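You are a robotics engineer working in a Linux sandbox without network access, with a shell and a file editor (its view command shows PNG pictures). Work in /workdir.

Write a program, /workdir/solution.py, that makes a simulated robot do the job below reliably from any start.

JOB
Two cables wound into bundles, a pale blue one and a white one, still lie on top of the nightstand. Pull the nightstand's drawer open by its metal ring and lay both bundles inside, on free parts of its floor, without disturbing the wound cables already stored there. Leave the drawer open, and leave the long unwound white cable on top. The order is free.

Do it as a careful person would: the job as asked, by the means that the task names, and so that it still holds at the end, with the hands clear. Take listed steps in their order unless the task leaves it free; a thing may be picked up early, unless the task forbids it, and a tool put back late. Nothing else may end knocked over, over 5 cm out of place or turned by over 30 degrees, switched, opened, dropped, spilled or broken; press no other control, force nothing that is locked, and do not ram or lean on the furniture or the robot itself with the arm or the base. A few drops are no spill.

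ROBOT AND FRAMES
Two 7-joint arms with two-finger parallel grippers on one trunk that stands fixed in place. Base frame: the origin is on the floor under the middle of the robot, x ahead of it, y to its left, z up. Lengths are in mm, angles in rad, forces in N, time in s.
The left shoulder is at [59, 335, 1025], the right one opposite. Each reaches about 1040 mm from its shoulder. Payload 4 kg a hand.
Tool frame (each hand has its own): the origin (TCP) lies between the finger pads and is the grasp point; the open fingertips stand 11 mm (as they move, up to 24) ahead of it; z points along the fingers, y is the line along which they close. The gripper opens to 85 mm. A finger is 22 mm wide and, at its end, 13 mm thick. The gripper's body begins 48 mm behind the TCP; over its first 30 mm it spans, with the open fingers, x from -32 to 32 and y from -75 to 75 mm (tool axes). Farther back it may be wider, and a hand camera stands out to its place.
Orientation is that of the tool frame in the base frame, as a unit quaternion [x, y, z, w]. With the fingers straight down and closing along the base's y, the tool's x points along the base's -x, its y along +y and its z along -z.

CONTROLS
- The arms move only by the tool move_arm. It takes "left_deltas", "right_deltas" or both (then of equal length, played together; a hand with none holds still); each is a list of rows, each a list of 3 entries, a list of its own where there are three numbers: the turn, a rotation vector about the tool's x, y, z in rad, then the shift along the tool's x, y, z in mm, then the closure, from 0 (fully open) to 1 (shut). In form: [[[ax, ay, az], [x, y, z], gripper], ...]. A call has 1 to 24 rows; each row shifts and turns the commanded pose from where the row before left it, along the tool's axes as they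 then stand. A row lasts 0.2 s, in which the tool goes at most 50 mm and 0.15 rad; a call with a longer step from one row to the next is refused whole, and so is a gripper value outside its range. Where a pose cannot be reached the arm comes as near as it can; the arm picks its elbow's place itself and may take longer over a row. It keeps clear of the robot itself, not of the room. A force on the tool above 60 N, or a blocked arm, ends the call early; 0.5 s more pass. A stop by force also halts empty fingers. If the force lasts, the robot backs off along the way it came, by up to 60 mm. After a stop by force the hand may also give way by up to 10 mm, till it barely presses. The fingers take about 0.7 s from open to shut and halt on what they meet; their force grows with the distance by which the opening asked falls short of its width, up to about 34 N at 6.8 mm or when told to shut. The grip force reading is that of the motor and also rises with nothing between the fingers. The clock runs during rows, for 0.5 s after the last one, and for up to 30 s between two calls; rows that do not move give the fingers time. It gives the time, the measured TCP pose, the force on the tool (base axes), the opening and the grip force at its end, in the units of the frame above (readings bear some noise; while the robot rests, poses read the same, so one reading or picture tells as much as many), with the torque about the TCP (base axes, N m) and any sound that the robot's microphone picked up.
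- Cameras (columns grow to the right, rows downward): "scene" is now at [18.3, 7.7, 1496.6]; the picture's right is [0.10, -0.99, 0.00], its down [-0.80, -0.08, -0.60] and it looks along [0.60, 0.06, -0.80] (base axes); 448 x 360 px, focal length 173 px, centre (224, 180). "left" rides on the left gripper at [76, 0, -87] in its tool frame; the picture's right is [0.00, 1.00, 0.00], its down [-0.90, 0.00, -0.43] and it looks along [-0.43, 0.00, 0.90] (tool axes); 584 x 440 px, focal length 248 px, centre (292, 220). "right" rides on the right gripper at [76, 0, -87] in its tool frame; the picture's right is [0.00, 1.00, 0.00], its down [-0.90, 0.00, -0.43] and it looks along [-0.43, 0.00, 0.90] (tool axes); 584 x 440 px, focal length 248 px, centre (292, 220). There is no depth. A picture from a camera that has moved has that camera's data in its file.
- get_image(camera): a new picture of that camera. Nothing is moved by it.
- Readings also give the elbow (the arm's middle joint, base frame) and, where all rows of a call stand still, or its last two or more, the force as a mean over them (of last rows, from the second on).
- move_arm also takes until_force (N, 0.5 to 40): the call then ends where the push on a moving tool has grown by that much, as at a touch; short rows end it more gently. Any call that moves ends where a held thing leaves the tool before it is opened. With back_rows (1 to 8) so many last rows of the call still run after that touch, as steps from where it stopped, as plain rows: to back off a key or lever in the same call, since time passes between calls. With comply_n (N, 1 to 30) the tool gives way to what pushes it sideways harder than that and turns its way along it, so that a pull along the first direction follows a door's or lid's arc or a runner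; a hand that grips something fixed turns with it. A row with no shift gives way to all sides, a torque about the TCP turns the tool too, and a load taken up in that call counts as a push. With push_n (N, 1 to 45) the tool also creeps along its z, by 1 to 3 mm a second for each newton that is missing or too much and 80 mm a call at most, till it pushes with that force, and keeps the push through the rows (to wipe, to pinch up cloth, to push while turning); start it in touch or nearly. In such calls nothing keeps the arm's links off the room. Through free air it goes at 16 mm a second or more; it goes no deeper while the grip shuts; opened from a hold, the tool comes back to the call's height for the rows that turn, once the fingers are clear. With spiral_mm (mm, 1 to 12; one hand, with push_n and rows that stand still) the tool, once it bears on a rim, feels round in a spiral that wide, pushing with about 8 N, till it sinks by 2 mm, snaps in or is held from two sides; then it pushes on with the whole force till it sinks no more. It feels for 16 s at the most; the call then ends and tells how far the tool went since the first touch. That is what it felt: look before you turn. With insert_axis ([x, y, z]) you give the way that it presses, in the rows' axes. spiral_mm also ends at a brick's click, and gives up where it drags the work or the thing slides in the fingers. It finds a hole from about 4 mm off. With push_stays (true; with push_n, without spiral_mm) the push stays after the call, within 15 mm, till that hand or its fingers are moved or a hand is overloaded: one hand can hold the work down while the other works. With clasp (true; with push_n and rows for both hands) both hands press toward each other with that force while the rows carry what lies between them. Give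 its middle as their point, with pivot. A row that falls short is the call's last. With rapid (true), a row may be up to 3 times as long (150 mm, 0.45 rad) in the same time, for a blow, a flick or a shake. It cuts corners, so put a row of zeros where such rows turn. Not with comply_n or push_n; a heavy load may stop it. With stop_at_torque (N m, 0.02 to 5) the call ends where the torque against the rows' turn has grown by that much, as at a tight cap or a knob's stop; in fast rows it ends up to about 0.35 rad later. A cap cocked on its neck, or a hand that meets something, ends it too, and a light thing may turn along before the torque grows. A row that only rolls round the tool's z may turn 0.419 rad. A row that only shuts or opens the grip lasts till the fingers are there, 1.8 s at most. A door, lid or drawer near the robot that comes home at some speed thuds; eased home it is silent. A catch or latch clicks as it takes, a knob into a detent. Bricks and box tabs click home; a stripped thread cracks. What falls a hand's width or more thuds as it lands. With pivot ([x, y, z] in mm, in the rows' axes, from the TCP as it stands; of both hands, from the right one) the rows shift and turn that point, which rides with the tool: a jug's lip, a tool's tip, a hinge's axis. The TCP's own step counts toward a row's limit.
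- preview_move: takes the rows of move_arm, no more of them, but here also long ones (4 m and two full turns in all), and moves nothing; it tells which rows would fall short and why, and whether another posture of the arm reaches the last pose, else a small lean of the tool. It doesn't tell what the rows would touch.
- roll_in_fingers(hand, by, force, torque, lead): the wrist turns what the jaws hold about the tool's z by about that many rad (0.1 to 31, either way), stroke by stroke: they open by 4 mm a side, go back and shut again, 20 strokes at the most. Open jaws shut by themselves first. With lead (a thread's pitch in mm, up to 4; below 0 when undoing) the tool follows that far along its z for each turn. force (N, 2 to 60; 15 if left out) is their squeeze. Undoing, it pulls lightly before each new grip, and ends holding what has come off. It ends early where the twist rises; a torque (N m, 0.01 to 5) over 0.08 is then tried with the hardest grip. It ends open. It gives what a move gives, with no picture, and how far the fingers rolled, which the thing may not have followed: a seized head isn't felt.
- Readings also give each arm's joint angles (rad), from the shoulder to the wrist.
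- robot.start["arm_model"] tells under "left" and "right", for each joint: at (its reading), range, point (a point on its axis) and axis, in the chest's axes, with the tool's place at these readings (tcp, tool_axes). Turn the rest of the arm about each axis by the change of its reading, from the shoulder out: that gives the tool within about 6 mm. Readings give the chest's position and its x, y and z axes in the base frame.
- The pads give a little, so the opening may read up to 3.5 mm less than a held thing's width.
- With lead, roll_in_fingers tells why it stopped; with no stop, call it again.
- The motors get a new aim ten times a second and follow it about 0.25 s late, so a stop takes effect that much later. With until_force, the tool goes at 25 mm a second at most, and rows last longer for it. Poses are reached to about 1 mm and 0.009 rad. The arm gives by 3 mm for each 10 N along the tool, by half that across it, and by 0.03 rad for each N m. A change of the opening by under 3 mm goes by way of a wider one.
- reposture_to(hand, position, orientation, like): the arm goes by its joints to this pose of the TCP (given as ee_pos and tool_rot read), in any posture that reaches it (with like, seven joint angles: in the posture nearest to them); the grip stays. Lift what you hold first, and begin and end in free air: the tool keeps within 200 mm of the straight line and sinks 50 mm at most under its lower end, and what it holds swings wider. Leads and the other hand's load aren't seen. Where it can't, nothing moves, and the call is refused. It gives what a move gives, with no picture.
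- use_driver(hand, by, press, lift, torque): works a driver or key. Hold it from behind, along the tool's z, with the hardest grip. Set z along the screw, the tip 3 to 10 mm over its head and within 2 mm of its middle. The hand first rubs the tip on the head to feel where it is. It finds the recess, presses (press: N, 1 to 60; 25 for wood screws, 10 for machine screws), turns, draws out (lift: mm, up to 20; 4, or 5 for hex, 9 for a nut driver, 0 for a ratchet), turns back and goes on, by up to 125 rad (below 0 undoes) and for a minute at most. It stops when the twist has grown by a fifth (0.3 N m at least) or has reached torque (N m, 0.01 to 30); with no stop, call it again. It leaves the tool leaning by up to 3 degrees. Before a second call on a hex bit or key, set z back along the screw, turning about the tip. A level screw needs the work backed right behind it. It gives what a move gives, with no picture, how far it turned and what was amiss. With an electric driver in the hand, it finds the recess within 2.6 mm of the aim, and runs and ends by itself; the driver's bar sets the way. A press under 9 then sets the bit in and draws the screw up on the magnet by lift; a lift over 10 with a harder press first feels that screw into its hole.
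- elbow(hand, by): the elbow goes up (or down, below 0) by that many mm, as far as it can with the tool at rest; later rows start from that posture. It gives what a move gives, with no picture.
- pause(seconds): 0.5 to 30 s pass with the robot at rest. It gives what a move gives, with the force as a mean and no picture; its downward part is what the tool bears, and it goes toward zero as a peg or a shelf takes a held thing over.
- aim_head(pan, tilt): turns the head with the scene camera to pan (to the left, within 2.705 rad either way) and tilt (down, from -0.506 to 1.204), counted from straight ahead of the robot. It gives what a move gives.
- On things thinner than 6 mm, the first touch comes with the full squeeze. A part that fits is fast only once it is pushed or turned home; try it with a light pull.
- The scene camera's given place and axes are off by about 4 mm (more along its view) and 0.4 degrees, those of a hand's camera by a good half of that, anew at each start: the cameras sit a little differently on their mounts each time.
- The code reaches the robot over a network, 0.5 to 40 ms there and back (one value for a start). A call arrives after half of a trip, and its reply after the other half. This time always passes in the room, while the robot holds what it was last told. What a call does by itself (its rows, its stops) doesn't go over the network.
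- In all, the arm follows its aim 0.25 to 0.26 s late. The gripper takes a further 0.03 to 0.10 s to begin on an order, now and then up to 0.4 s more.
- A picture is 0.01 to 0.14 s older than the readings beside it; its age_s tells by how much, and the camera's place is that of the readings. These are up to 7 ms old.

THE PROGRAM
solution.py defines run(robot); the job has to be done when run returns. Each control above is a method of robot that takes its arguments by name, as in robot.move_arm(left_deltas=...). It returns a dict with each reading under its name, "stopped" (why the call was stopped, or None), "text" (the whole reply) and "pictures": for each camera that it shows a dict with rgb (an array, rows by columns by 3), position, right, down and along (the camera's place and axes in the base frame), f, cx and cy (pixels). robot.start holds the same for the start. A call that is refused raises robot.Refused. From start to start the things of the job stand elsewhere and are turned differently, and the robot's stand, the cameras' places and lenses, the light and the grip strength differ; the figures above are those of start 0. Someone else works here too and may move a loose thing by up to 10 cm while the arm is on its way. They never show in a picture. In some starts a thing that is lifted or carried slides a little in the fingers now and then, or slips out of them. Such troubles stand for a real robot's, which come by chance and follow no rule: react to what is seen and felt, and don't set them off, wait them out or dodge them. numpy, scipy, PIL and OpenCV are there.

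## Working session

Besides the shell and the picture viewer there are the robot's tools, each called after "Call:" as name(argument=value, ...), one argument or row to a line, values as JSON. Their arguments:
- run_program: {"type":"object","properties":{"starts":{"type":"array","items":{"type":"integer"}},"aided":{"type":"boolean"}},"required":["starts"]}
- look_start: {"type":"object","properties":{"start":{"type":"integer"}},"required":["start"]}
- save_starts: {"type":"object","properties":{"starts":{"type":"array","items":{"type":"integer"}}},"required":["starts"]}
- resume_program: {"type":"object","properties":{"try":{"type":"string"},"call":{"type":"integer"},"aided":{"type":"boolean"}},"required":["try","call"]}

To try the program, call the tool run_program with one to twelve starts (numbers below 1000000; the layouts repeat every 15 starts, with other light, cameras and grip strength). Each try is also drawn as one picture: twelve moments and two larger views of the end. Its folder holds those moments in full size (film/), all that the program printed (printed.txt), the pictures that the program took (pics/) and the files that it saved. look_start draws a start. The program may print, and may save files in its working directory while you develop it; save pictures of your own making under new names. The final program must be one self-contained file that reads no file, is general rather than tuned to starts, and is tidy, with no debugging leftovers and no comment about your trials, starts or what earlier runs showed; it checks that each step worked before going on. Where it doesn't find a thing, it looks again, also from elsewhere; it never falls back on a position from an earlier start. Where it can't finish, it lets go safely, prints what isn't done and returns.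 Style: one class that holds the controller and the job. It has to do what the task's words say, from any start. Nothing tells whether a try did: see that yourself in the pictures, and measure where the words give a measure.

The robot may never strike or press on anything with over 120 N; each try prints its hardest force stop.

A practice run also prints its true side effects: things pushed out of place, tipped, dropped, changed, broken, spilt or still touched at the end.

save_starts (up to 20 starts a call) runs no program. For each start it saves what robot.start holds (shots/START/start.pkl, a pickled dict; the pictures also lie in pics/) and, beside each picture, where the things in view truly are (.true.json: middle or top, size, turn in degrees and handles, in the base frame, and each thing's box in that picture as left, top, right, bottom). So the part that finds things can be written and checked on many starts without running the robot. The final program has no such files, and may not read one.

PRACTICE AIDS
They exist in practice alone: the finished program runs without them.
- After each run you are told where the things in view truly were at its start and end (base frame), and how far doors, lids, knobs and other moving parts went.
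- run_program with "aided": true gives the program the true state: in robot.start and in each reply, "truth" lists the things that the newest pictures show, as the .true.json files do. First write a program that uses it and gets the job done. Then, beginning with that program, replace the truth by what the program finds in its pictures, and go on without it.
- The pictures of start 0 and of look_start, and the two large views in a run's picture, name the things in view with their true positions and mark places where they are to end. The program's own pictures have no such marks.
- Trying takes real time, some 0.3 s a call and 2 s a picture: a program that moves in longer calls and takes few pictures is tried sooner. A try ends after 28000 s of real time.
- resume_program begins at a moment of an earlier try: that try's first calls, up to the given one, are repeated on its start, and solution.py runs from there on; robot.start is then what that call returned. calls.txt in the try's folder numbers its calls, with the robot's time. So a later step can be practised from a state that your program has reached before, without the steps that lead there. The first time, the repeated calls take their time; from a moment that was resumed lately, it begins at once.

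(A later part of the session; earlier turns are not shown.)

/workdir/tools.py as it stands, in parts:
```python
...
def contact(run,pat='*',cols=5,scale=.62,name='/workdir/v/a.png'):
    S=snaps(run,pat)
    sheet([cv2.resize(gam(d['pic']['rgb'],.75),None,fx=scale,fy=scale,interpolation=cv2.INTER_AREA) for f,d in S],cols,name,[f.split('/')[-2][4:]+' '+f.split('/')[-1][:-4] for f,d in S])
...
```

```bash
cd /workdir && sed -n 328,566p job.py
```

```text
        return cls.distance_to(cls.distance_to(~mask) > radius) <= radius

    @staticmethod
    def points_of(mask):
        return np.argwhere(mask) + (CHART_X[0], CHART_Y[0])

    @staticmethod
    def cells(points):
        """The index into a chart for these (x, y) points."""
        index = np.round(points - np.array([CHART_X[0], CHART_Y[0]])).astype(int)
        return tuple(np.moveaxis(np.clip(index, 0, (len(CHART_X) - 1, len(CHART_Y) - 1)), -1, 0))

    def bundles(self, chart):
        """The thick, compact shapes in the chart, other than those settled in the drawer."""
        holes, _ = ndimage.label(~chart.cables)
        solid = chart.cables | (np.bincount(holes.ravel()) < 450)[holes]
        thick = self.opened(solid, 8)
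        if chart.level == FLOOR_Z:
            solid = self.opened(solid & (self.distance_to(self.settled) > 5), 3.5)
        pieces, _ = ndimage.label(solid)
        cores, _ = ndimage.label(self.opened(solid, 8))
        thickness = self.distance_to(~solid)
        found = []
        for label in np.flatnonzero(np.bincount(cores.ravel())[1:] > 700) + 1:
            core = cores == label
            shape = pieces == pieces[core][0]
            if np.ptp(np.argwhere(shape), axis=0).max() > 125:
                shape &= self.distance_to(core) < 5
            points, apart = self.points_of(shape), self.distance_to(shape)
            if thickness[core].max() > 11.5 and not any((shape & b.shape).any() for b in found):
                found.append(SimpleNamespace(
                    shape=shape, points=points, centre=points.mean(axis=0), level=chart.level,
                    others=self.points_of(chart.cables & (apart > 3) & (apart < 70))[::3],
                    lumps=self.points_of(thick & (apart > 3))[::3],
                    alone=not thick[(apart > 3) & (apart < 7)].any(),
                    whole=chart.seen[apart < 3].all()))
        return found

    # ------------------------------------------------------------------ finding the nightstand

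    def find_roughly(self, view):
        """Place the frame by the nightstand's outline in a picture of the head's camera."""
        across = np.linspace(25 - TOP_HALF_WIDTH, TOP_HALF_WIDTH - 25, 5)
        beside = (-TOP_HALF_WIDTH - 35, TOP_HALF_WIDTH + 35)
        inside = [*product((30, 150, 270), across, (TOP_Z,)), *product((0,), across, (90, 250, 420))]
        outside = [*product((-30, -90), across, (0,)), *product((0,), beside, (90, 250, 420)),
                   *product((30, 150), beside, (TOP_Z,))]
        self.origin, self.turn = np.array([700.0, 0, 0]), np.eye(3)
        for spans, steps in (((480, 900, 84 * DEGREE), (30, 30, 7 * DEGREE)),
                             ((40, 40, 10 * DEGREE), (8, 8, 2 * DEGREE))):
            shift, score = self.fit(view, inside, outside, spans, steps)
            self.shift_frame(*shift)
        return score > 0.6

    def find_exactly(self, view):
        """Correct the frame by the top's edges in a picture from above."""
        def edges(insets):
            across = np.linspace(20 - TOP_HALF_WIDTH, TOP_HALF_WIDTH - 20, 20)
            sides = [side * (TOP_HALF_WIDTH - inset) for inset in insets for side in (-1, 1)]
            return [*product(insets, across, (TOP_Z,)), *product(range(20, 260, 24), sides, (TOP_Z,))]

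        for insets, spans, steps in (((8, 25), (80, 80, 18 * DEGREE), (8, 8, 2 * DEGREE)),
                                     ((2, 5, 10), (10, 10, 2.5 * DEGREE), (2, 2, 0.5 * DEGREE)),
                                     ((1, 2, 4), (2, 2, 0.6 * DEGREE), (0.5, 0.5, 0.1 * DEGREE))):
            shift, score = self.fit(view, edges(insets), edges([-i for i in insets]), spans, steps)
            self.shift_frame(*shift)
        score = self.fit(view, edges((6,)), edges((-6,)), (0, 0, 0), (1, 1, 1))[1]
        return score > 0.7 and self.from_base(view.position)[0] > 5

    def find_nightstand(self):
        for hand in HANDS:
            self.park(hand)
        found = self.find_roughly(self.analyse(self.robot.start["pictures"]["scene"]))
        for pan in (0.0, 0.6, -0.6):
            if not found:
                self.reading = self.robot.aim_head(pan=pan, tilt=0.9)
                found = self.find_roughly(self.snap("scene"))
        if found:
            for view in self.views([(70, 0, 920), (70, 0, 900), (40, 60, 880), (40, -60, 880)], 15 * DEGREE):
                if self.find_exactly(view):
                    return
        raise RuntimeError("the nightstand was not found")

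    # ------------------------------------------------------------------ opening the drawer

    def find_ring(self, view):
        """The middle of the ring that hangs on the drawer's front, or None."""
        angles = np.arange(32) * np.pi / 16
        spread = np.arange(-30, 30.1, 0.5)
        places = np.array(list(product(spread - self.pulled - RING_STANDOFF, spread, [RING_Z])))

        def greyness(growth):
            oval = np.stack([0 * angles, (RING_HALF_WIDTH + growth) * np.cos(angles),
                             (RING_HALF_HEIGHT + growth) * np.sin(angles)], axis=1)
            return self.sample(view, (1 - view.wood) * view.clear, places[:, None] + oval).mean(axis=1)

        scores = (greyness(-1) + greyness(1) - greyness(-7) - greyness(7)) / 2
        return places[scores.argmax()] if scores.max() > 0.25 else None

    def ring_pose(self, ring, axes):
        """The pose with the ring's sides just inside the fingertips."""
        return ring - axes @ (3, 0, self.tip_ahead(2 * RING_HALF_WIDTH + 5) - 7), axes

    def pull_path(self, pose, swing):
        """Poses in which the tool swings up with the ring about its hinge and draws the drawer out."""
        hinge = np.array([-self.pulled - RING_STANDOFF, 0, RING_Z + RING_HALF_HEIGHT])
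        way = PULL - self.pulled
        path = []
        for out in np.linspace(0, way, 2 + int(way / 75)):
            turn = self.rotation(swing * min(1, 0.4 + (self.pulled + out) / 110) * Y)
            path.append((hinge - out * X + turn @ (pose[0] - hinge), turn @ pose[1]))
        return path

    def reach_for_ring(self):
        """Bring a hand before the ring in a posture that lasts for the whole pull."""
        ring = np.array([-self.pulled - RING_STANDOFF, 0, RING_Z])
        for (first, last), hand in product(((55, 22), (48, 16), (35, 16), (24, 14)),
                                           self.hands_by_distance(ring - 100 * X)):
            if first < 45 and self.pulled < 60:
                break
            position, axes = self.ring_pose(ring, self.tool_axes(0, first * DEGREE))
            before = position - 80 * X
            swing = (first - last) * DEGREE
            way = [(before, axes), (position, axes)] + self.pull_path((position, axes), swing)
            if self.travel(hand, (before + 220 * Z, axes), then=way):
                self.grip(hand, RING_GAP)
                if self.follow(hand, way[:1], step=30):
                    return hand, axes, swing
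                self.rise(hand, SAFE_Z)
        raise RuntimeError("no hand can reach the drawer's ring")

    def pinch_ring(self, hand, axes):
        """Find the ring, feel for the drawer's front and shut the fingers on the ring's sides."""
        for shift in (0 * X, -25 * X, 40 * Y):
            if shift.any():
                self.nudge(hand, shift)
            ring = self.find_ring(self.snap(hand))
            if ring is not None:
                break
        else:
            return False
        position, _ = self.ring_pose(ring, axes)
        self.follow(hand, [(position - 18 * X, axes)], step=15)
        if not self.feel(hand, (position + 20 * X, axes), 3):
            return False
        front = (self.pose(hand)[0] + axes @ (PAD_HALF_WIDTH, 0, self.tip_ahead(RING_GAP)))[0]
        if self.pulled:
            self.pulled = max(0.0, -front)
            self.shift_frame(0, ring[1], 0)
        else:
            self.shift_frame(front, ring[1], 0)
        self.follow(hand, [self.ring_pose(np.array([-self.pulled - RING_STANDOFF, 0, RING_Z]), axes)])
        self.grip(hand, 0)
        return self.holds_ring(hand)

    def holds_ring(self, hand):
        return abs(self.opening(hand) - 2 * RING_HALF_WIDTH - 4) < 7

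    def pull_ring(self, hand, swing):
        """Draw the drawer out slowly, giving way to the side where the runners ask for it."""
        path = self.pull_path(self.pose(hand), swing)
        for position, axes in path:
            side_force = (np.array(self.reading[hand + "_wrist_force"]) @ self.turn)[1]
            position[1] = self.pose(hand)[0][1] + 0.12 * side_force
            self.follow(hand, [(position, axes)], step=5, turn=0.04, until_force=25)
            if self.reading["stopped"] or not self.holds_ring(hand):
                break
        self.pulled = max(self.pulled, PULL + path[-1][0][0] - self.pose(hand)[0][0])

    def measure_drawer(self, view):
        """How far the drawer is out by its front's edge in a picture from above, or None."""
        across = np.linspace(-FLOOR_HALF_WIDTH, FLOOR_HALF_WIDTH, 24)
        inside, outside = (list(product(side * np.array([1, 3, 6, 12]) - PULL / 2, across, (RIM_Z,)))
                           for side in (1, -1))
        shift, score = self.fit(view, inside, outside, (PULL / 2 + 25, 0, 0), (1, 1, 1))
        return PULL / 2 - shift[0] if score > 0.5 else None

    def survey_drawer(self):
        """Check how far the drawer is out and chart its floor."""
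        middle = 20 - 0.6 * self.pulled
        for view in self.views([(middle, 0, 830), (middle + 30, 50, 850), (70, 0, 920)], 8 * DEGREE):
            out = self.measure_drawer(view)
            if out is None:
                continue
            if abs(out - self.pulled) > 12:
                if self.settled is not None:
                    self.settled = np.roll(self.settled, round(self.pulled - out), axis=0)
                self.pulled = max(0.0, out)
            else:
                view.position = view.position + (out - self.pulled) * self.turn[:, 0]
            self.drawer_chart = self.chart(view, FLOOR_Z)
            return
        raise RuntimeError("the drawer cannot be seen")

    def open_drawer(self):
        for _ in range(4):
            hand, axes, swing = self.reach_for_ring()
            if self.pinch_ring(hand, axes):
                self.pull_ring(hand, swing)
            self.grip(hand, RING_GAP)
            self.nudge(hand, -8 * X + 25 * Z, step=10)
            self.park(hand)
            self.survey_drawer()
            if self.pulled > OPEN_ENOUGH:
                print(f"The drawer is open by {self.pulled:.0f} mm.")
                return
        raise RuntimeError("the drawer does not come out far enough")

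    # ------------------------------------------------------------------ planning a transfer

    @staticmethod
    def pinch(bundle, heading, pitch):
        """The best pinch across the bundle with the pads along heading, or None."""
        frame = np.array([[np.cos(heading), -np.sin(heading)], [np.sin(heading), np.cos(heading)]])
        along, across = ((bundle.points[::2] - bundle.centre) @ frame).T
        others = (bundle.others - bundle.centre) @ frame
        # A leaning pad covers more of the bundle's length, and mostly behind the tool's axis.
        ahead = PAD_HALF_WIDTH * np.cos(pitch) + 6 * np.sin(pitch)
        behind = PAD_HALF_WIDTH / np.cos(pitch) + 8 * np.tan(pitch)
        reach = (ahead + behind) / 2
        options = []
        for offset in range(-12, 13, 2):
            band = abs(along - offset) <= reach
            if not band.any():
                continue
            low, high = across[band].min(), across[band].max()
            middle, width = (low + high) / 2, high - low
            first, second = along[band & (across < low + 2.5)], along[band & (across > high - 2.5)]
            skew = max(0, first.min() - second.max(), second.min() - first.max())
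            needed = 2 * abs(across[abs(along - offset) <= reach + 5] - middle).max()
            gap = min(round(needed) + 14, FULL_OPENING)
            outside = abs(others - (offset, middle)) - (reach + 3, gap / 2 + FINGER_THICKNESS)
            room = outside.max(axis=1).min(initial=20)
            if needed < FULL_OPENING - 8:
                options.append(SimpleNamespace(
                    cost=width / 8 + abs(offset) / 8 + skew / 5 + np.clip(6 - room, 0, 20) / 3,
                    centre=bundle.centre + frame @ (offset + behind - reach, middle),
                    width=width, gap=gap, tip_height=2.5 if room > 0 else 6.0))
        return min(options, key=lambda option: option.cost, default=None)
```

Call:
run_program(
  starts=[3,22,14,38],
)

```text
start 3: the program ran to its end; ended at 144 s after 82 calls; force stops 0; side effects: none; picture: runs/010_start3/film.png
truly, at the start (base frame, mm): nightstand drawer middle [900.0, -50.0, 419.0], slid to 0.0 (shut 0.0, open 300.0); wound cable middle [751.0, 171.0, 529.0], turned -116.0 degrees; wound cable middle [855.0, -143.0, 534.0], turned -35.0 degrees; handset middle [564.0, -627.0, 606.0], turned -90.0 degrees; small plug middle [818.0, -47.0, 523.0], turned 123.0 degrees
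truly, at the end (base frame, mm): nightstand drawer middle [616.0, -50.0, 419.0], slid to 283.5 (shut 0.0, open 300.0); wound cable middle [541.0, 85.0, 399.0], turned -163.0 degrees; nightstand drawer top [596.0, -50.0, 390.0], turned -90.0 degrees; wound cable middle [638.0, 49.0, 404.0], turned -30.0 degrees; handset middle [564.0, -627.0, 606.0], turned -90.0 degrees; star key middle [523.0, -684.0, 585.0], slid to -0.0 (shut 0.0, open 2.0); seven key middle [547.0, -684.0, 585.0], slid to -0.0 (shut 0.0, open 2.0); four key middle [571.0, -684.0, 585.0], slid to -0.0 (shut 0.0, open 2.0); telephone middle [565.0, -675.0, 571.0], turned -90.0 degrees; zero key middle [523.0, -706.0, 585.0], slid to -0.0 (shut 0.0, open 2.0); one key middle [595.0, -684.0, 585.0], slid to -0.0 (shut 0.0, open 2.0); eight key middle [547.0, -706.0, 585.0], slid to -0.0 (shut 0.0, open 2.0); handset cord middle [322.0, -683.0, 559.0]
truly, parts that move: nightstand drawer slides from 0 (shut) to 300 (open) mm: 0 at the start, 0 to 283.6 on the way, 283.5 at the end; nightstand drawer ring turns from 0 (shut) to 100 (open) degrees: 0 at the start, 0 to 56.3 on the way, 0.3 at the end; room light switch turns from -4 (shut) to 4 (open) degrees: 4.5 at the start, 4.5 to 4.5 on the way, 4.5 at the end; hall light switch turns from -4 (shut) to 4 (open) degrees: 4.5 at the start, 4.5 to 4.5 on the way, 4.5 at the end; please clean switch turns from -4 (shut) to 4 (open) degrees: -4.5 at the start, -4.5 to -4.5 on the way, -4.5 at the end; do not disturb switch turns from -4 (shut) to 4 (open) degrees: -4.5 at the start, -4.5 to -4.5 on the way, -4.5 at the end; star key slides from 0 (shut) to 2 (open) mm: -0 at the start, -0 to -0 on the way, -0 at the end; seven key slides from 0 (shut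) to 2 (open) mm: -0 at the start, -0 to -0 on the way, -0 at the end
The drawer is open by 286 mm.
A bundle is laid in the drawer.
A bundle is laid in the drawer.
Done: both bundles lie in the open drawer.
real 143

start 22: the program ran to its end; ended at 179 s after 103 calls; force stops 0; side effects: none; picture: runs/010_start22/film.png
truly, at the start (base frame, mm): nightstand drawer middle [900.0, -50.0, 419.0], slid to 0.0 (shut 0.0, open 300.0); wound cable middle [740.0, 14.0, 529.0], turned -97.0 degrees; wound cable middle [761.0, -126.0, 534.0], turned -124.0 degrees
truly, at the end (base frame, mm): nightstand drawer middle [621.0, -50.0, 419.0], slid to 278.4 (shut 0.0, open 300.0); wound cable middle [568.0, 127.0, 399.0], turned 111.0 degrees; nightstand drawer top [602.0, -50.0, 390.0], turned -90.0 degrees; wound cable middle [567.0, 13.0, 404.0], turned -122.0 degrees; handset middle [564.0, -627.0, 606.0], turned -90.0 degrees; star key middle [523.0, -684.0, 585.0], slid to -0.0 (shut 0.0, open 2.0); seven key middle [547.0, -684.0, 585.0], slid to -0.0 (shut 0.0, open 2.0); four key middle [571.0, -684.0, 585.0], slid to -0.0 (shut 0.0, open 2.0); telephone middle [565.0, -675.0, 571.0], turned -90.0 degrees; zero key middle [523.0, -706.0, 585.0], slid to -0.0 (shut 0.0, open 2.0); one key middle [595.0, -684.0, 585.0], slid to -0.0 (shut 0.0, open 2.0); eight key middle [547.0, -706.0, 585.0], slid to -0.0 (shut 0.0, open 2.0); handset cord middle [322.0, -683.0, 559.0]; five key middle [571.0, -706.0, 585.0], slid to -0.0 (shut 0.0, open 2.0)
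truly, parts that move: nightstand drawer slides from 0 (shut) to 300 (open) mm: 0 at the start, 0 to 278.4 on the way, 278.4 at the end; nightstand drawer ring turns from 0 (shut) to 100 (open) degrees: 0 at the start, 0 to 54.8 on the way, 0.4 at the end; room light switch turns from -4 (shut) to 4 (open) degrees: 4.5 at the start, 4.5 to 4.5 on the way, 4.5 at the end; hall light switch turns from -4 (shut) to 4 (open) degrees: 4.5 at the start, 4.5 to 4.5 on the way, 4.5 at the end; wall bed lamp switch turns from -4 (shut) to 4 (open) degrees: -4.5 at the start, -4.5 to -4.5 on the way, -4.5 at the end; window bed lamp switch turns from -4 (shut) to 4 (open) degrees: -4.5 at the start, -4.5 to -4.5 on the way, -4.5 at the end; night light switch turns from -4 (shut) to 4 (open) degrees: -4.5 at the start, -4.5 to -4.5 on the way, -4.5 at the end; please clean switch turns from -4 (shut) to 4 (open) degrees: -4.5 at the start, -4.5 to -4.5 on the way, -4.5 at the end
The drawer is open by 283 mm.
A bundle is laid in the drawer.
A bundle is laid in the drawer.
Done: both bundles lie in the open drawer.
real 178

start 14: the program ran to its end; ended at 127 s after 78 calls; force stops 0; side effects: none; picture: runs/010_start14/film.png
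truly, at the start (base frame, mm): nightstand drawer middle [671.0, 602.0, 419.0], slid to 0.0 (shut 0.0, open 300.0); wound cable middle [500.0, 578.0, 529.0], turned -160.0 degrees; wound cable middle [673.0, 508.0, 534.0], turned -148.0 degrees; small plug middle [611.0, 546.0, 523.0], turned 168.0 degrees; nightstand drawer ring middle [535.0, 466.0, 435.0], turned to 0.0 degrees (shut 0.0, open 100.0); handset cord middle [711.0, -255.0, 559.0]; handset middle [842.0, -44.0, 606.0], turned -45.0 degrees; wide plug middle [788.0, 531.0, 524.0], turned -126.0 degrees; charging cable middle [721.0, 693.0, 523.0]
truly, at the end (base frame, mm): nightstand drawer middle [470.0, 401.0, 419.0], slid to 283.8 (shut 0.0, open 300.0); wound cable middle [332.0, 445.0, 399.0], turned -144.0 degrees; nightstand drawer top [456.0, 387.0, 390.0], turned -45.0 degrees; wound cable middle [419.0, 357.0, 404.0], turned -146.0 degrees; handset cord middle [711.0, -255.0, 559.0]; small plug middle [611.0, 546.0, 523.0], turned 168.0 degrees; nightstand drawer ring middle [335.0, 265.0, 435.0], turned to 0.0 degrees (shut 0.0, open 100.0); wound cable middle [507.0, 423.0, 400.0], turned -45.0 degrees
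truly, parts that move: nightstand drawer slides from 0 (shut) to 300 (open) mm: 0 at the start, 0 to 283.8 on the way, 283.8 at the end; nightstand drawer ring turns from 0 (shut) to 100 (open) degrees: 0 at the start, 0 to 56.1 on the way, 0 at the end; wall bed lamp switch turns from -4 (shut) to 4 (open) degrees: -4.5 at the start, -4.5 to -4.5 on the way, -4.5 at the end; window bed lamp switch turns from -4 (shut) to 4 (open) degrees: -4.5 at the start, -4.5 to -4.5 on the way, -4.5 at the end; night light switch turns from -4 (shut) to 4 (open) degrees: -4.5 at the start, -4.5 to -4.5 on the way, -4.5 at the end
The drawer is open by 287 mm.
A bundle is laid in the drawer.
A bundle is laid in the drawer.
Done: both bundles lie in the open drawer.
real 125

start 38: the program ran to its end; ended at 138 s after 78 calls; force stops 0; side effects: none; picture: runs/010_start38/film.png
truly, at the start (base frame, mm): nightstand drawer middle [850.0, 0.0, 419.0], slid to 0.0 (shut 0.0, open 300.0); wound cable middle [707.0, 234.0, 529.0], turned -37.0 degrees; wound cable middle [767.0, -57.0, 534.0], turned -1.0 degrees; handset middle [514.0, -577.0, 606.0], turned -90.0 degrees; small plug middle [768.0, 3.0, 523.0], turned 123.0 degrees; nightstand drawer ring middle [658.0, 0.0, 435.0], turned to 0.0 degrees (shut 0.0, open 100.0); wide plug middle [883.0, -132.0, 524.0], turned -171.0 degrees
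truly, at the end (base frame, mm): nightstand drawer middle [567.0, 0.0, 419.0], slid to 282.5 (shut 0.0, open 300.0); wound cable middle [490.0, 120.0, 399.0], turned -5.0 degrees; nightstand drawer top [547.0, 0.0, 390.0], turned -90.0 degrees; wound cable middle [596.0, 134.0, 404.0], turned 44.0 degrees; handset middle [514.0, -577.0, 606.0], turned -90.0 degrees; star key middle [473.0, -634.0, 585.0], slid to -0.0 (shut 0.0, open 2.0); seven key middle [497.0, -634.0, 585.0], slid to -0.0 (shut 0.0, open 2.0); four key middle [521.0, -634.0, 585.0], slid to -0.0 (shut 0.0, open 2.0); telephone middle [515.0, -625.0, 571.0], turned -90.0 degrees; one key middle [545.0, -634.0, 585.0], slid to -0.0 (shut 0.0, open 2.0); zero key middle [473.0, -656.0, 585.0], slid to -0.0 (shut 0.0, open 2.0); eight key middle [497.0, -656.0, 585.0], slid to -0.0 (shut 0.0, open 2.0); five key middle [521.0, -656.0, 585.0], slid to -0.0 (shut 0.0, open 2.0); two key middle [545.0, -656.0, 585.0], slid to -0.0 (shut 0.0, open 2.0); hash key middle [473.0, -678.0, 585.0], slid to -0.0 (shut 0.0, open 2.0); nine key middle [497.0, -678.0, 585.0], slid to -0.0 (shut 0.0, open 2.0)
truly, parts that move: nightstand drawer slides from 0 (shut) to 300 (open) mm: 0 at the start, 0 to 282.5 on the way, 282.5 at the end; nightstand drawer ring turns from 0 (shut) to 100 (open) degrees: 0 at the start, 0 to 60.8 on the way, -0 at the end; room light switch turns from -4 (shut) to 4 (open) degrees: 4.5 at the start, 4.5 to 4.5 on the way, 4.5 at the end; hall light switch turns from -4 (shut) to 4 (open) degrees: 4.5 at the start, 4.5 to 4.5 on the way, 4.5 at the end; wall bed lamp switch turns from -4 (shut) to 4 (open) degrees: -4.5 at the start, -4.5 to -4.5 on the way, -4.5 at the end; please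 clean switch turns from -4 (shut) to 4 (open) degrees: -4.5 at the start, -4.5 to -4.5 on the way, -4.5 at the end; do not disturb switch turns from -4 (shut) to 4 (open) degrees: -4.5 at the start, -4.5 to -4.5 on the way, -4.5 at the end; star key slides from 0 (shut) to 2 (open) mm: -0 at the start, -0 to -0 on the way, -0 at the end
The drawer is open by 285 mm.
A bundle is laid in the drawer.
A bundle is laid in the drawer.
Done: both bundles lie in the open drawer.
real 137
```

```bash
cd /workdir && sed -e 's/ q \[.*elb [0-9]*//' -e 's/stopped in row.*got/TOUCH/' runs/010_start22/log.txt | cut -c1-190
```

```text
[7.4] PARK left [-0.1, 0.4, -0.0, 2.2, -0.0, 0.4, 0.1] 
[14.8] PARK right [-0.1, 0.4, -0.0, 2.2, -0.0, 0.4, 0.1] 
[18.5] follow right [ 19.   0. 816.] err [-1.7  0.9  1.3] F [-0.1, -0.4, -0.3] op 85.4 True  
[18.5] EXACT True [712.5 -45.5   0. ] -0.3
[21.4] follow right [-105.    0.  661.] err [ 0.8 -1.2 -0.5] F [-0.1, 0.0, 0.1] op 85.4 True  
[22.6] grip 64 64.3 0.1 
[26.0] follow right [-105.    0.  441.] err [-0.1 -1.8  0.8] F [0.7, 1.0, 0.3] op 64.3 True  
[26.0] RING [ -7.5   0.  435. ]
[28.2] follow right [-39.   0. 441.] err [-1.1  0.4 -0.8] F [-0.4, 1.3, 0.3] op 64.3 True  
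[30.7] follow right [ -1.   0. 441.] err [-12.7   0.9  -0.3] F [-2.0, -0.8, -0.2] op 63.8 False TOUCH 
[31.4] follow right [-25.   0. 441.] err [0.2 0.9 0.1] F [0.2, 0.2, 0.0] op 64.6 True  
[33.1] grip 0 46.3 44.0 
[33.1] FRAME [719.8 -45.5   0. ]
[34.8] follow right [-27.  -5. 444.] err [ 0.7  0.6 -0.6] F [0.3, -7.1, -0.1] op 46.3 True  
[38.4] follow right [-100.   -5.  450.] err [5.1 0.4 3.4] F [3.7, -5.2, 0.4] op 46.3 True  
[42.1] follow right [-171.   -5.  450.] err [1.2 0.3 2.7] F [3.8, -3.2, 6.1] op 46.3 True  
[45.7] follow right [-243.   -5.  450.] err [-0.5  0.1  1.2] F [4.3, -5.4, 5.9] op 46.3 True  
[49.2] follow right [-314.   -6.  450.] err [1.9 0.2 0.5] F [3.7, 0.0, 4.5] op 46.3 True  
[49.2] PULLED 283.1
[51.0] grip 64 63.9 0.0 
[52.1] follow right [-320.   -5.  475.] err [-7.7 -1.4 -2.6] F [0.9, 0.0, 0.2] op 63.9 True  
[54.8] follow right [-328.   -7.  750.] err [4.5 3.4 0.4] F [0.0, -0.1, 0.0] op 63.9 True  
[59.1] PARK right [-0.1, 0.4, -0.0, 2.2, -0.0, 0.4, 0.1] 
[62.0] follow right [-213.    0.  733.] err [ 0.8 -0.5 -2.4] F [1.0, -0.8, 0.5] op 84.9 True  
[64.9] follow right [ 28.  -0. 812.] err [0.8 1.7 6.5] F [-0.6, 0.4, -0.5] op 84.9 True  
[64.9] BUNDLES [(520, [740.0, 16.0], 2878, True, True), (520, [762.0, -125.0], 3305, True, True)]
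[69.6] follow right [  8.  20. 634.] err [-1.5  0.1 -3.7] F [0.6, -0.5, -0.2] op 84.9 True  
[69.6] BUNDLES [(520, [739.0, 11.0], 2638, True, True)]
[69.6]   preview 8 right hand would fall short: row 5 (row 5: joint 4 at its end (1 is at the shoulder); short by 8.0 mm and 0.0 rad; another posture of the arm reaches 
[69.6]   preview 14 right hand would fall short: row 7, 8, 9, 10, 11, 12, 13, 14 (row 7: joint 7 at its end (1 is at the shoulder); short by 1.0 mm and 0.785 rad; another
[73.0] follow right [  6.  20. 750.] err [ 2.1 -4.3  3.4] F [-0.2, -0.8, 0.2] op 84.9 True  
[76.8] PARK right [-0.1, 0.4, 0.0, 2.2, -0.0, 0.4, 0.1] 
[76.8]   preview 9 right hand would fall short: row 6 (row 6: joint 4 at its end (1 is at the shoulder); short by 11.0 mm and 0.0 rad; another posture of the arm reaches
[76.8]   preview 13 right hand would fall short: row 6, 7, 8, 9, 10, 11, 12, 13 (row 6: joint 7 at its end (1 is at the shoulder); short by 56.0 mm and 0.593 rad; another
[80.6] follow right [  7.  15. 634.] err [ 0.9  2.3 -2.1] F [-0.5, 0.5, -0.3] op 84.9 True  
[80.6] PICK right [ 20.  51. 547.] head 70 tilt 24 roll 0 gap 59 cost 5.9
[82.3] grip 59 58.6 0.0 
[83.5] follow right [ 15.  38. 579.] err [-1.2 -2.9  3.2] F [0.2, -0.4, 0.6] op 58.6 True  
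[86.4] follow right [ 20.  51. 547.] err [-0.3  0.6 -1.6] F [-0.4, -0.2, 0.4] op 58.6 True  
[86.4] THERE True
[88.1] grip 0 37.3 42.6 
[89.2] follow right [ 20.  51. 587.] err [-0.9 -0.1 -3. ] F [-0.4, 0.5, -1.1] op 36.3 True  
[91.2] follow right [-161.  161.  587.] err [ 87.1 -51.2   2. ] F [-0.4, 1.4, 0.2] op 0.0 False stopped in row 8 (right hand): the held thing left the tool; the commanded pose is now the mea
[92.6] grip 59 59.2 0.0 
[93.9] follow right [-76.  97. 616.] err [ 1.   0.4 -0.6] F [0.1, -0.5, -0.2] op 59.2 True  
[94.8] follow right [-75.  98. 625.] err [-1.8 -0.1 -1.4] F [-0.2, 0.1, -0.5] op 59.2 True  
[97.8] follow right [-213.   -0.  733.] err [ 1.4 -0.8  1.6] F [0.4, -0.3, 0.2] op 85.1 True  
[97.8] BUNDLES [(390, [514.0, -8.0], 2931, True, True)]
[104.5] follow right [-191.   27.  597.] err [-0.2 -0.6 -0.6] F [-0.3, -0.6, 0.0] op 85.1 True  
[104.5] BUNDLES [(390, [518.0, -19.0], 2760, True, True)]
[107.2] follow right [-189.   19.  599.] err [-0.7 -0.4  0.6] F [0.4, 0.5, 0.4] op 85.1 True  
[107.2] PICK right [-198.   26.  416.] head 140 tilt 24 roll 0 gap 69 cost 7.2
[108.1] grip 69 69.1 0.1 
[118.2] follow right [-187.   17.  448.] err [-0.9 -0.8  0.9] F [0.7, 0.5, 0.5] op 69.1 True  
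[120.9] follow right [-198.   26.  416.] err [-1.9  0.6  0.2] F [0.7, -0.4, 0.7] op 69.1 True  
[120.9] THERE True
[122.1] grip 0 22.4 43.8 
[124.5] follow right [-198.   26.  586.] err [-3.7  1.7 -8.7] F [-0.2, 0.3, -0.7] op 19.6 True  
[127.0] follow right [-161.  161.  586.] err [ 1.7 -0.1 -2.1] F [0.6, 0.1, 0.0] op 19.6 True  
[128.9] follow right [-161.  161.  451.] err [ 1.3 -0.9  2.4] F [-0.5, -0.1, -0.8] op 19.6 True  
[131.3] follow right [-161.  161.  415.] err [ 0.7 -0.2 17.3] F [0.1, 0.1, 0.4] op 19.6 False TOUCH 
[132.6] follow right [-161.  161.  415.] err [ 1.4  1.5 16.9] F [-0.1, -0.1, 0.6] op 19.6 False TOUCH 
[133.9] grip 69 69.3 0.0 
[135.3] follow right [-157.  151.  459.] err [ 0.7 -0.9  1.8] F [-0.3, 0.2, -0.2] op 69.3 True  
[136.8] follow right [-156.  150.  625.] err [-0.4  0.8 -0.3] F [-0.7, -0.4, 1.3] op 69.3 True  
[140.4] follow right [-213.    0.  733.] err [-1.3 -0.3 -0.9] F [0.1, 0.0, 0.6] op 85.4 True  
[140.4] BUNDLES [(390, [559.0, 128.0], 2753, True, True)]
[142.5] follow right [ 28.  -0. 812.] err [-0.6  1.1 -3.8] F [0.7, -0.1, 0.7] op 85.4 True  
[142.5] BUNDLES [(520, [762.0, -125.0], 3283, True, True)]
[146.3] follow right [ 32. -99. 641.] err [ 2.3 -1.4  3.7] F [0.0, 0.3, 1.0] op 85.4 True  
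[146.3] BUNDLES [(520, [760.0, -130.0], 3205, True, True)]
[148.5] follow right [  30. -104.  641.] err [-0.4  2.  -0.8] F [0.0, -0.4, 0.3] op 85.4 True  
[148.5] PICK right [ 40. -86. 548.] head 60 tilt 12 roll 0 gap 48 cost 3.6
[149.7] grip 48 48.0 0.1 
[150.9] follow right [ 36. -93. 582.] err [-0.1 -1.1 -0.2] F [0.3, 0.1, 0.6] op 48.0 True  
[153.7] follow right [ 40. -86. 548.] err [ 0.7 -0.3  0.4] F [0.2, 0.3, 0.5] op 48.0 True  
[153.7] THERE True
[154.9] grip 0 25.0 44.3 
[155.8] follow right [ 40. -86. 588.] err [-0.3 -0.1 -3. ] F [0.1, -0.3, 0.1] op 25.0 True  
[160.7] follow right [-149.   53.  588.] err [-0.6 -0.3  3.8] F [-0.3, -0.1, -0.6] op 24.5 True  
[162.6] follow right [-149.   53.  453.] err [ 0.9 -0.5 -2.1] F [0.0, -0.6, -0.9] op 24.5 True  
[165.3] follow right [-149.   53.  416.] err [1.3 1.1 6.1] F [-0.3, -0.7, 0.2] op 24.5 False TOUCH 
[166.6] follow right [-149.   53.  416.] err [1.3 1.1 5.8] F [0.6, -0.9, -0.2] op 24.5 False TOUCH 
[167.7] grip 48 48.8 0.0 
[169.1] follow right [-151.   49.  451.] err [-0.9 -2.1 -0.7] F [-1.0, 0.6, -0.1] op 48.8 True  
[170.6] follow right [-152.   47.  625.] err [-1.7  1.  -0.5] F [0.3, 0.1, 0.0] op 48.8 True  
[173.0] follow right [-213.   -0.  733.] err [-2.4  1.4  0.5] F [-0.1, 0.3, -0.4] op 84.9 True  
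[173.0] BUNDLES [(390, [567.0, 16.0], 3259, True, True)]
[175.1] follow right [ 28.  -0. 812.] err [ 3.2 -4.  -0.9] F [-0.7, 0.7, -0.2] op 84.9 True  
[175.1] BUNDLES []
[179.3] PARK right [-0.1, 0.4, -0.0, 2.2, -0.0, 0.4, 0.1] 
```

View /workdir/runs/010_start22/film.png

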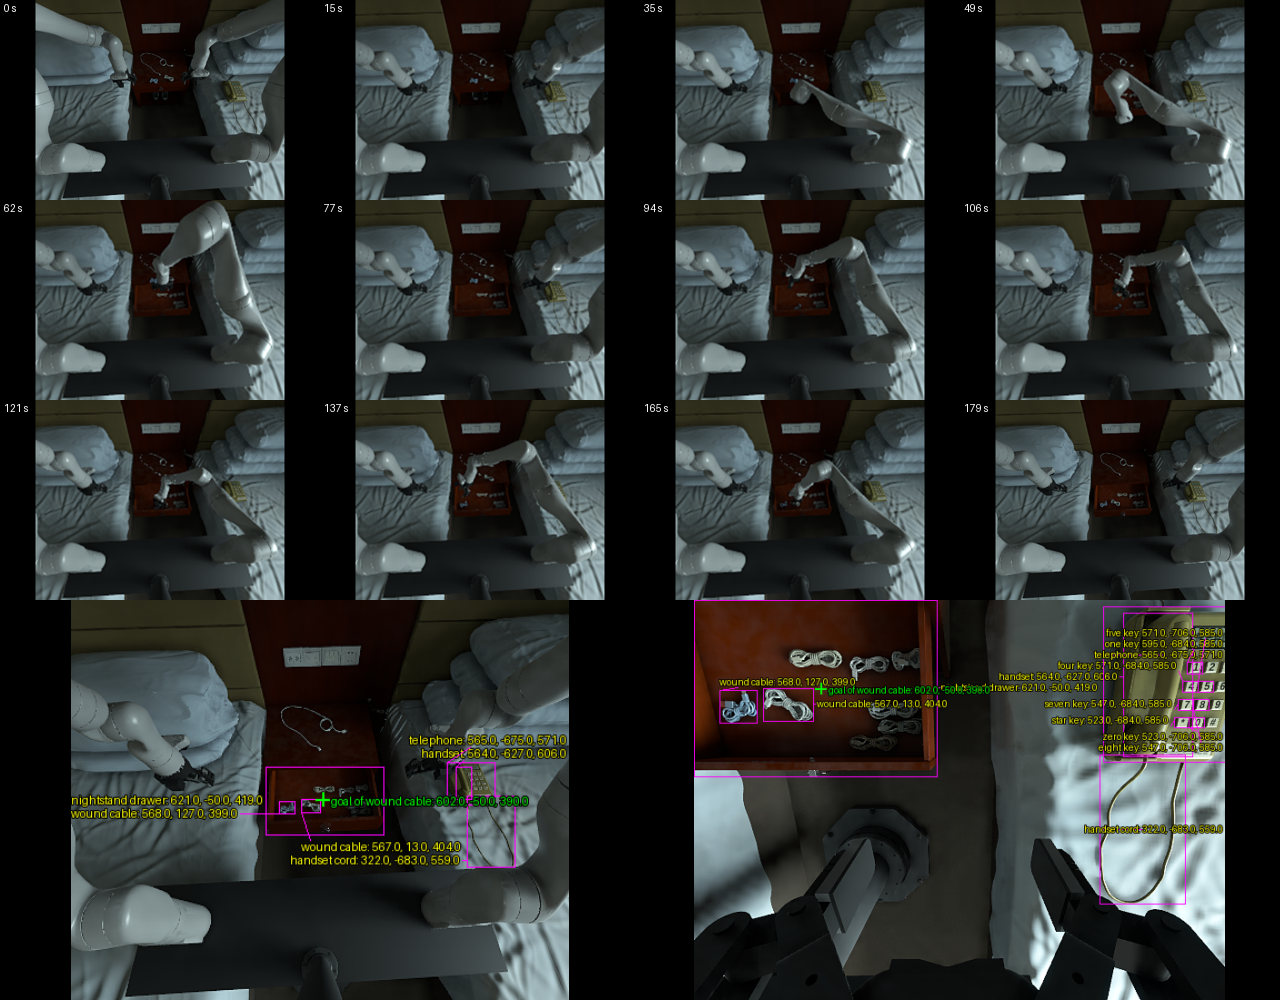

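```bash
cd /workdir && python -c "
from tools import *
contact('010_start22',cols=4,scale=.7)
" && for r in 3 14 38; do echo == $r; grep -E 'PICK|grip 0|left the tool|TOUCH|stopped|THERE|preview' runs/010_start$r/log.txt | sed -e 's/ q \[.*elb [0-9]*//' -e 's/stopped in row.*got/TOUCH/' | cut -c1-170; done
```

```text
== 3
[29.3] follow right [ -2.   0. 441.] err [-16.9  -0.6  -0.5] F [-0.6, 1.1, -0.2] op 64.6 False TOUCH 
[31.6] grip 0 46.6 42.2 
[75.7] PICK left [ 37. 209. 546.] head 40 tilt 12 roll 0 gap 61 cost 5.9
[80.4] THERE True
[82.1] grip 0 44.8 41.1 
[91.8] follow left [-176.  131.  415.] err [-0.7 -0.7  3.7] F [-0.2, 0.0, 1.0] op 36.7 False TOUCH 
[112.7] PICK right [131. -86. 549.] head 330 tilt 36 roll -4 gap 52 cost 7.3
[118.5] THERE True
[119.7] grip 0 24.9 41.4 
[129.4] follow right [-86. 107. 418.] err [-0.4 -1.3 10.9] F [-0.2, -0.3, 0.7] op 23.6 False TOUCH 
[130.6] follow right [-86. 107. 418.] err [-0.2  0.2 10.4] F [0.3, 0.0, 1.5] op 23.6 False TOUCH 
== 14
[29.5] follow left [ -2.  -0. 441.] err [-16.   -0.7  -0.5] F [-1.0, -0.8, -0.3] op 64.4 False TOUCH 
[32.1] grip 0 46.3 20.3 
[70.2] PICK left [ 37. 103. 546.] head 330 tilt 12 roll 0 gap 60 cost 5.4
[75.2] THERE True
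[76.7] grip 0 39.6 19.6 
[101.6] PICK left [114. -74. 548.] head 350 tilt 12 roll 0 gap 47 cost 3.6
[106.4] THERE True
[107.5] grip 0 25.1 20.0 
[116.6] follow left [-171.   -1.  416.] err [-1.5 -0.9  5.2] F [0.0, 0.6, -0.2] op 24.5 False TOUCH 
== 38
[30.2] follow right [ -0.   3. 441.] err [-22.   -0.    0.9] F [-0.7, -0.7, -0.6] op 64.3 False TOUCH 
[32.6] grip 0 46.4 32.4 
[72.8] PICK left [ 39. 239. 546.] head 320 tilt 6 roll 0 gap 59 cost 5.8
[78.1] THERE True
[79.8] grip 0 39.7 32.2 
[90.5] follow left [-181.  125.  414.] err [-0.   0.   1.1] F [0.1, 0.2, 1.1] op 39.7 False TOUCH 
[109.1] PICK right [ 94. -51. 548.] head 0 tilt 18 roll 0 gap 46 cost 4.0
[114.2] THERE True
[115.4] grip 0 24.1 32.7 
```

View /workdir/v/a.png

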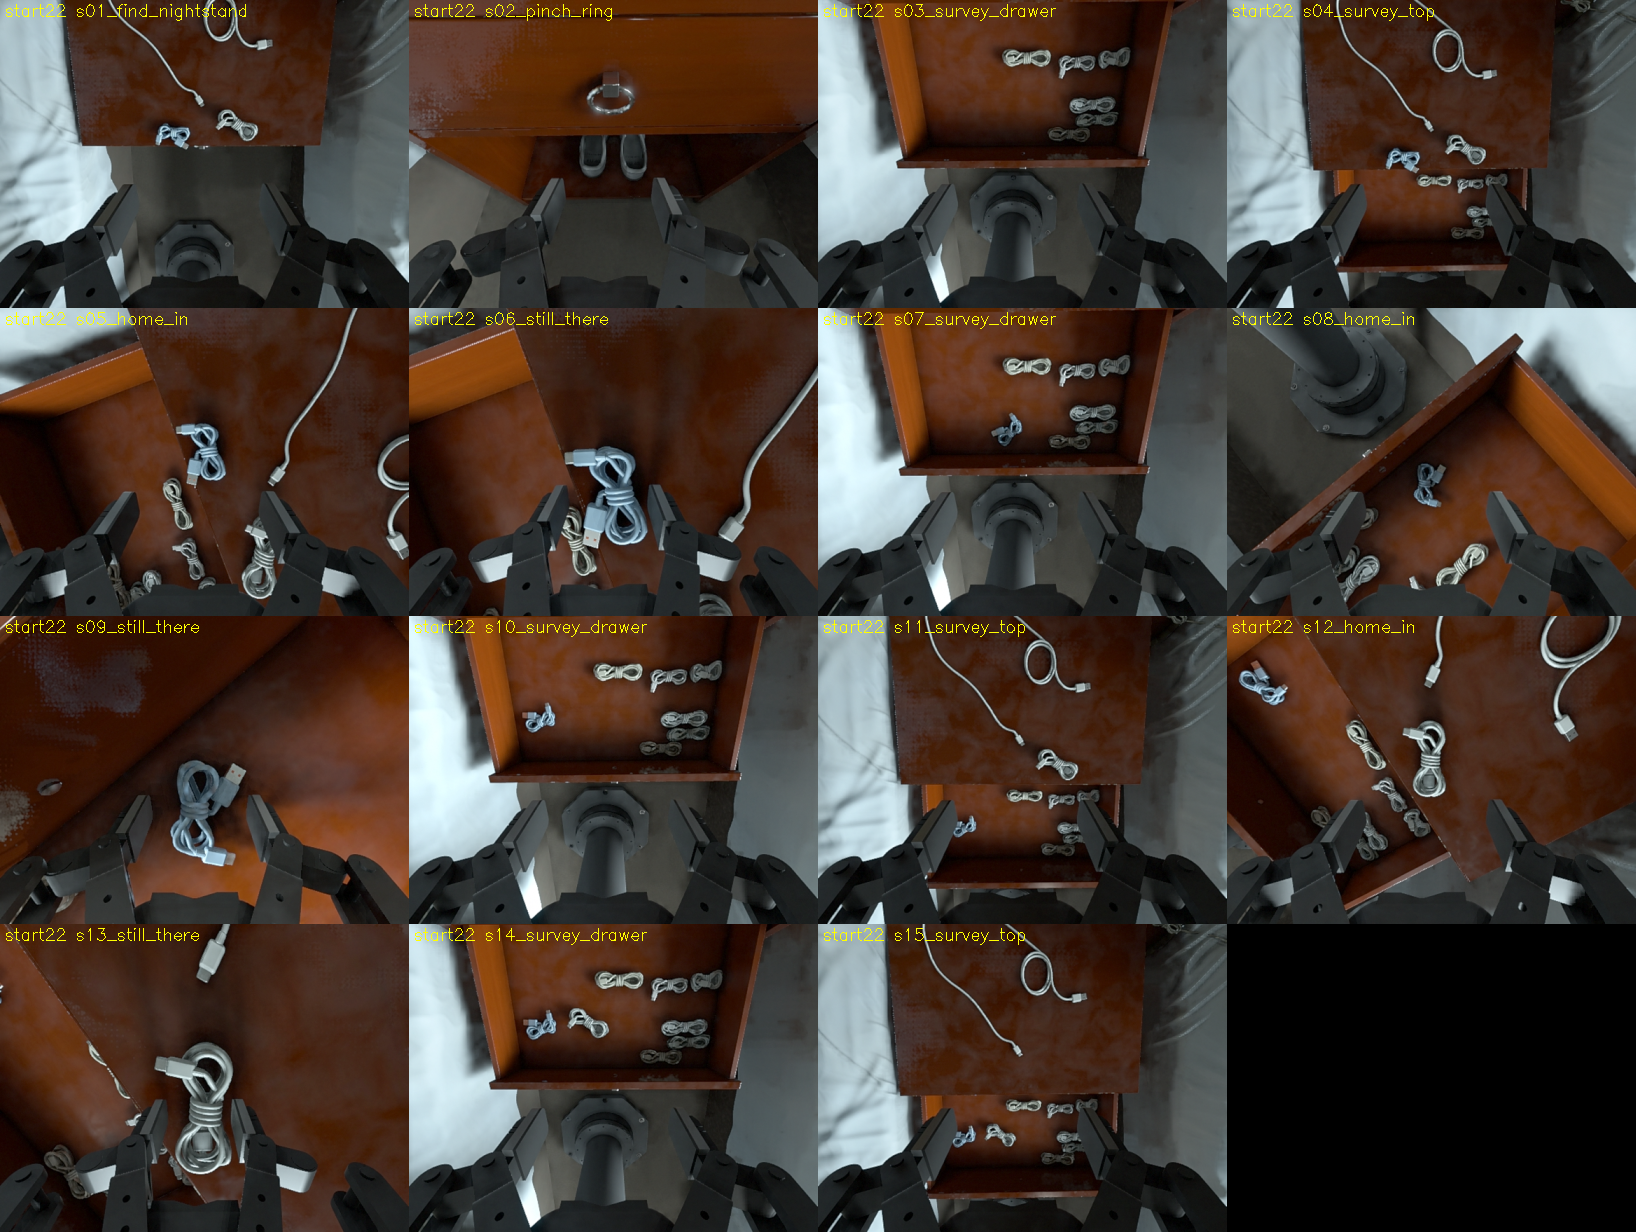

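```bash
cd /workdir && for r in 008_start4 009_start0 009_start11 009_start16 009_start14 010_start3 010_start14 010_start38; do echo == $r; grep -A6 -E 'grip 0 ' runs/$r/log.txt | sed -e 's/ q \[.*elb [0-9]*//' -e 's/stopped in row.*got/TOUCH/' -e 's/err.*op/op/' | sed -n '9,15p' | cut -c1-150; done
```

```text
== 008_start4
== 009_start0
[71.9] grip 0 43.2 33.6 
[73.2] follow left [ 64.  97. 587.] op 43.2 True  
[75.8] follow left [-121.  143.  587.] op 43.2 True  
[78.0] follow left [-121.  143.  442.] opped in row 8 (left hand): the held thing left the tool; the commanded pose is now the measured one 
[79.5] grip 85 85.1 0.0 
[80.9] follow left [-136.  135.  477.] op 85.1 True  
[82.3] follow left [-136.  135.  625.] op 85.1 True  
== 009_start11
[102.9] grip 0 36.8 29.6 
[103.9] follow left [ 62. 224. 586.] op 36.8 True  
[107.1] follow left [-165.  131.  586.] op 36.8 True  
[109.3] follow left [-165.  131.  441.] op 36.8 True  
[111.9] follow left [-165.  131.  415.] op 36.8 False TOUCH 
[113.0] grip 60 60.6 0.0 
[114.2] follow left [-170.  129.  446.] op 60.6 True  
== 009_start16
[72.1] grip 0 24.6 22.2 
[73.0] follow left [ 50. 198. 588.] op 24.6 True  
[76.2] follow left [-151.  131.  588.] op 24.6 True  
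[78.4] follow left [-151.  131.  443.] op 24.6 True  
[80.8] follow left [-151.  131.  417.] op 24.6 False TOUCH 
[81.9] grip 58 58.7 0.1 
[83.0] follow left [-152.  125.  451.] op 58.7 True  
== 009_start14
[72.7] grip 0 39.3 20.1 
[73.6] follow left [ 45. 101. 586.] op 39.3 True  
[76.0] follow left [-148.  131.  586.] opped in row 9 (left hand): the held thing left the tool; the commanded pose is now the measured one ['heard: t
[77.3] grip 60 60.4 0.2 
[78.6] follow left [-96. 121. 613.] op 60.4 True  
[79.4] follow left [-97. 122. 625.] op 60.4 True  
[83.9] follow left [-212.   -0.  733.] op 84.9 True  
== 010_start3
[82.1] grip 0 44.8 41.1 
[83.0] follow left [ 37. 209. 586.] op 44.8 True  
[87.1] follow left [-176.  131.  586.] op 43.5 True  
[89.0] follow left [-176.  131.  451.] op 36.7 True  
[91.8] follow left [-176.  131.  415.] op 36.7 False TOUCH 
[93.0] grip 61 60.7 0.0 
[94.3] follow left [-183.  129.  448.] op 60.7 True  
== 010_start14
[76.7] grip 0 39.6 19.6 
[77.8] follow left [ 37. 103. 586.] op 39.6 True  
[81.3] follow left [-171.  125.  586.] op 39.6 True  
[83.2] follow left [-171.  125.  451.] op 39.6 True  
[85.8] follow left [-171.  125.  415.] op 39.6 True  
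[86.7] grip 60 60.1 0.1 
[87.8] follow left [-180.  127.  445.] op 60.1 True  
== 010_start38
[79.8] grip 0 39.7 32.2 
[81.0] follow left [ 39. 239. 586.] op 39.7 True  
[85.5] follow left [-181.  125.  586.] op 39.7 True  
[87.4] follow left [-181.  125.  451.] op 39.7 True  
[90.5] follow left [-181.  125.  414.] op 39.7 False TOUCH 
[91.4] grip 59 58.7 0.1 
[92.7] follow left [-184.  126.  445.] op 58.7 True  grep: runs/008_start4/log.txt: No such file or directory
```

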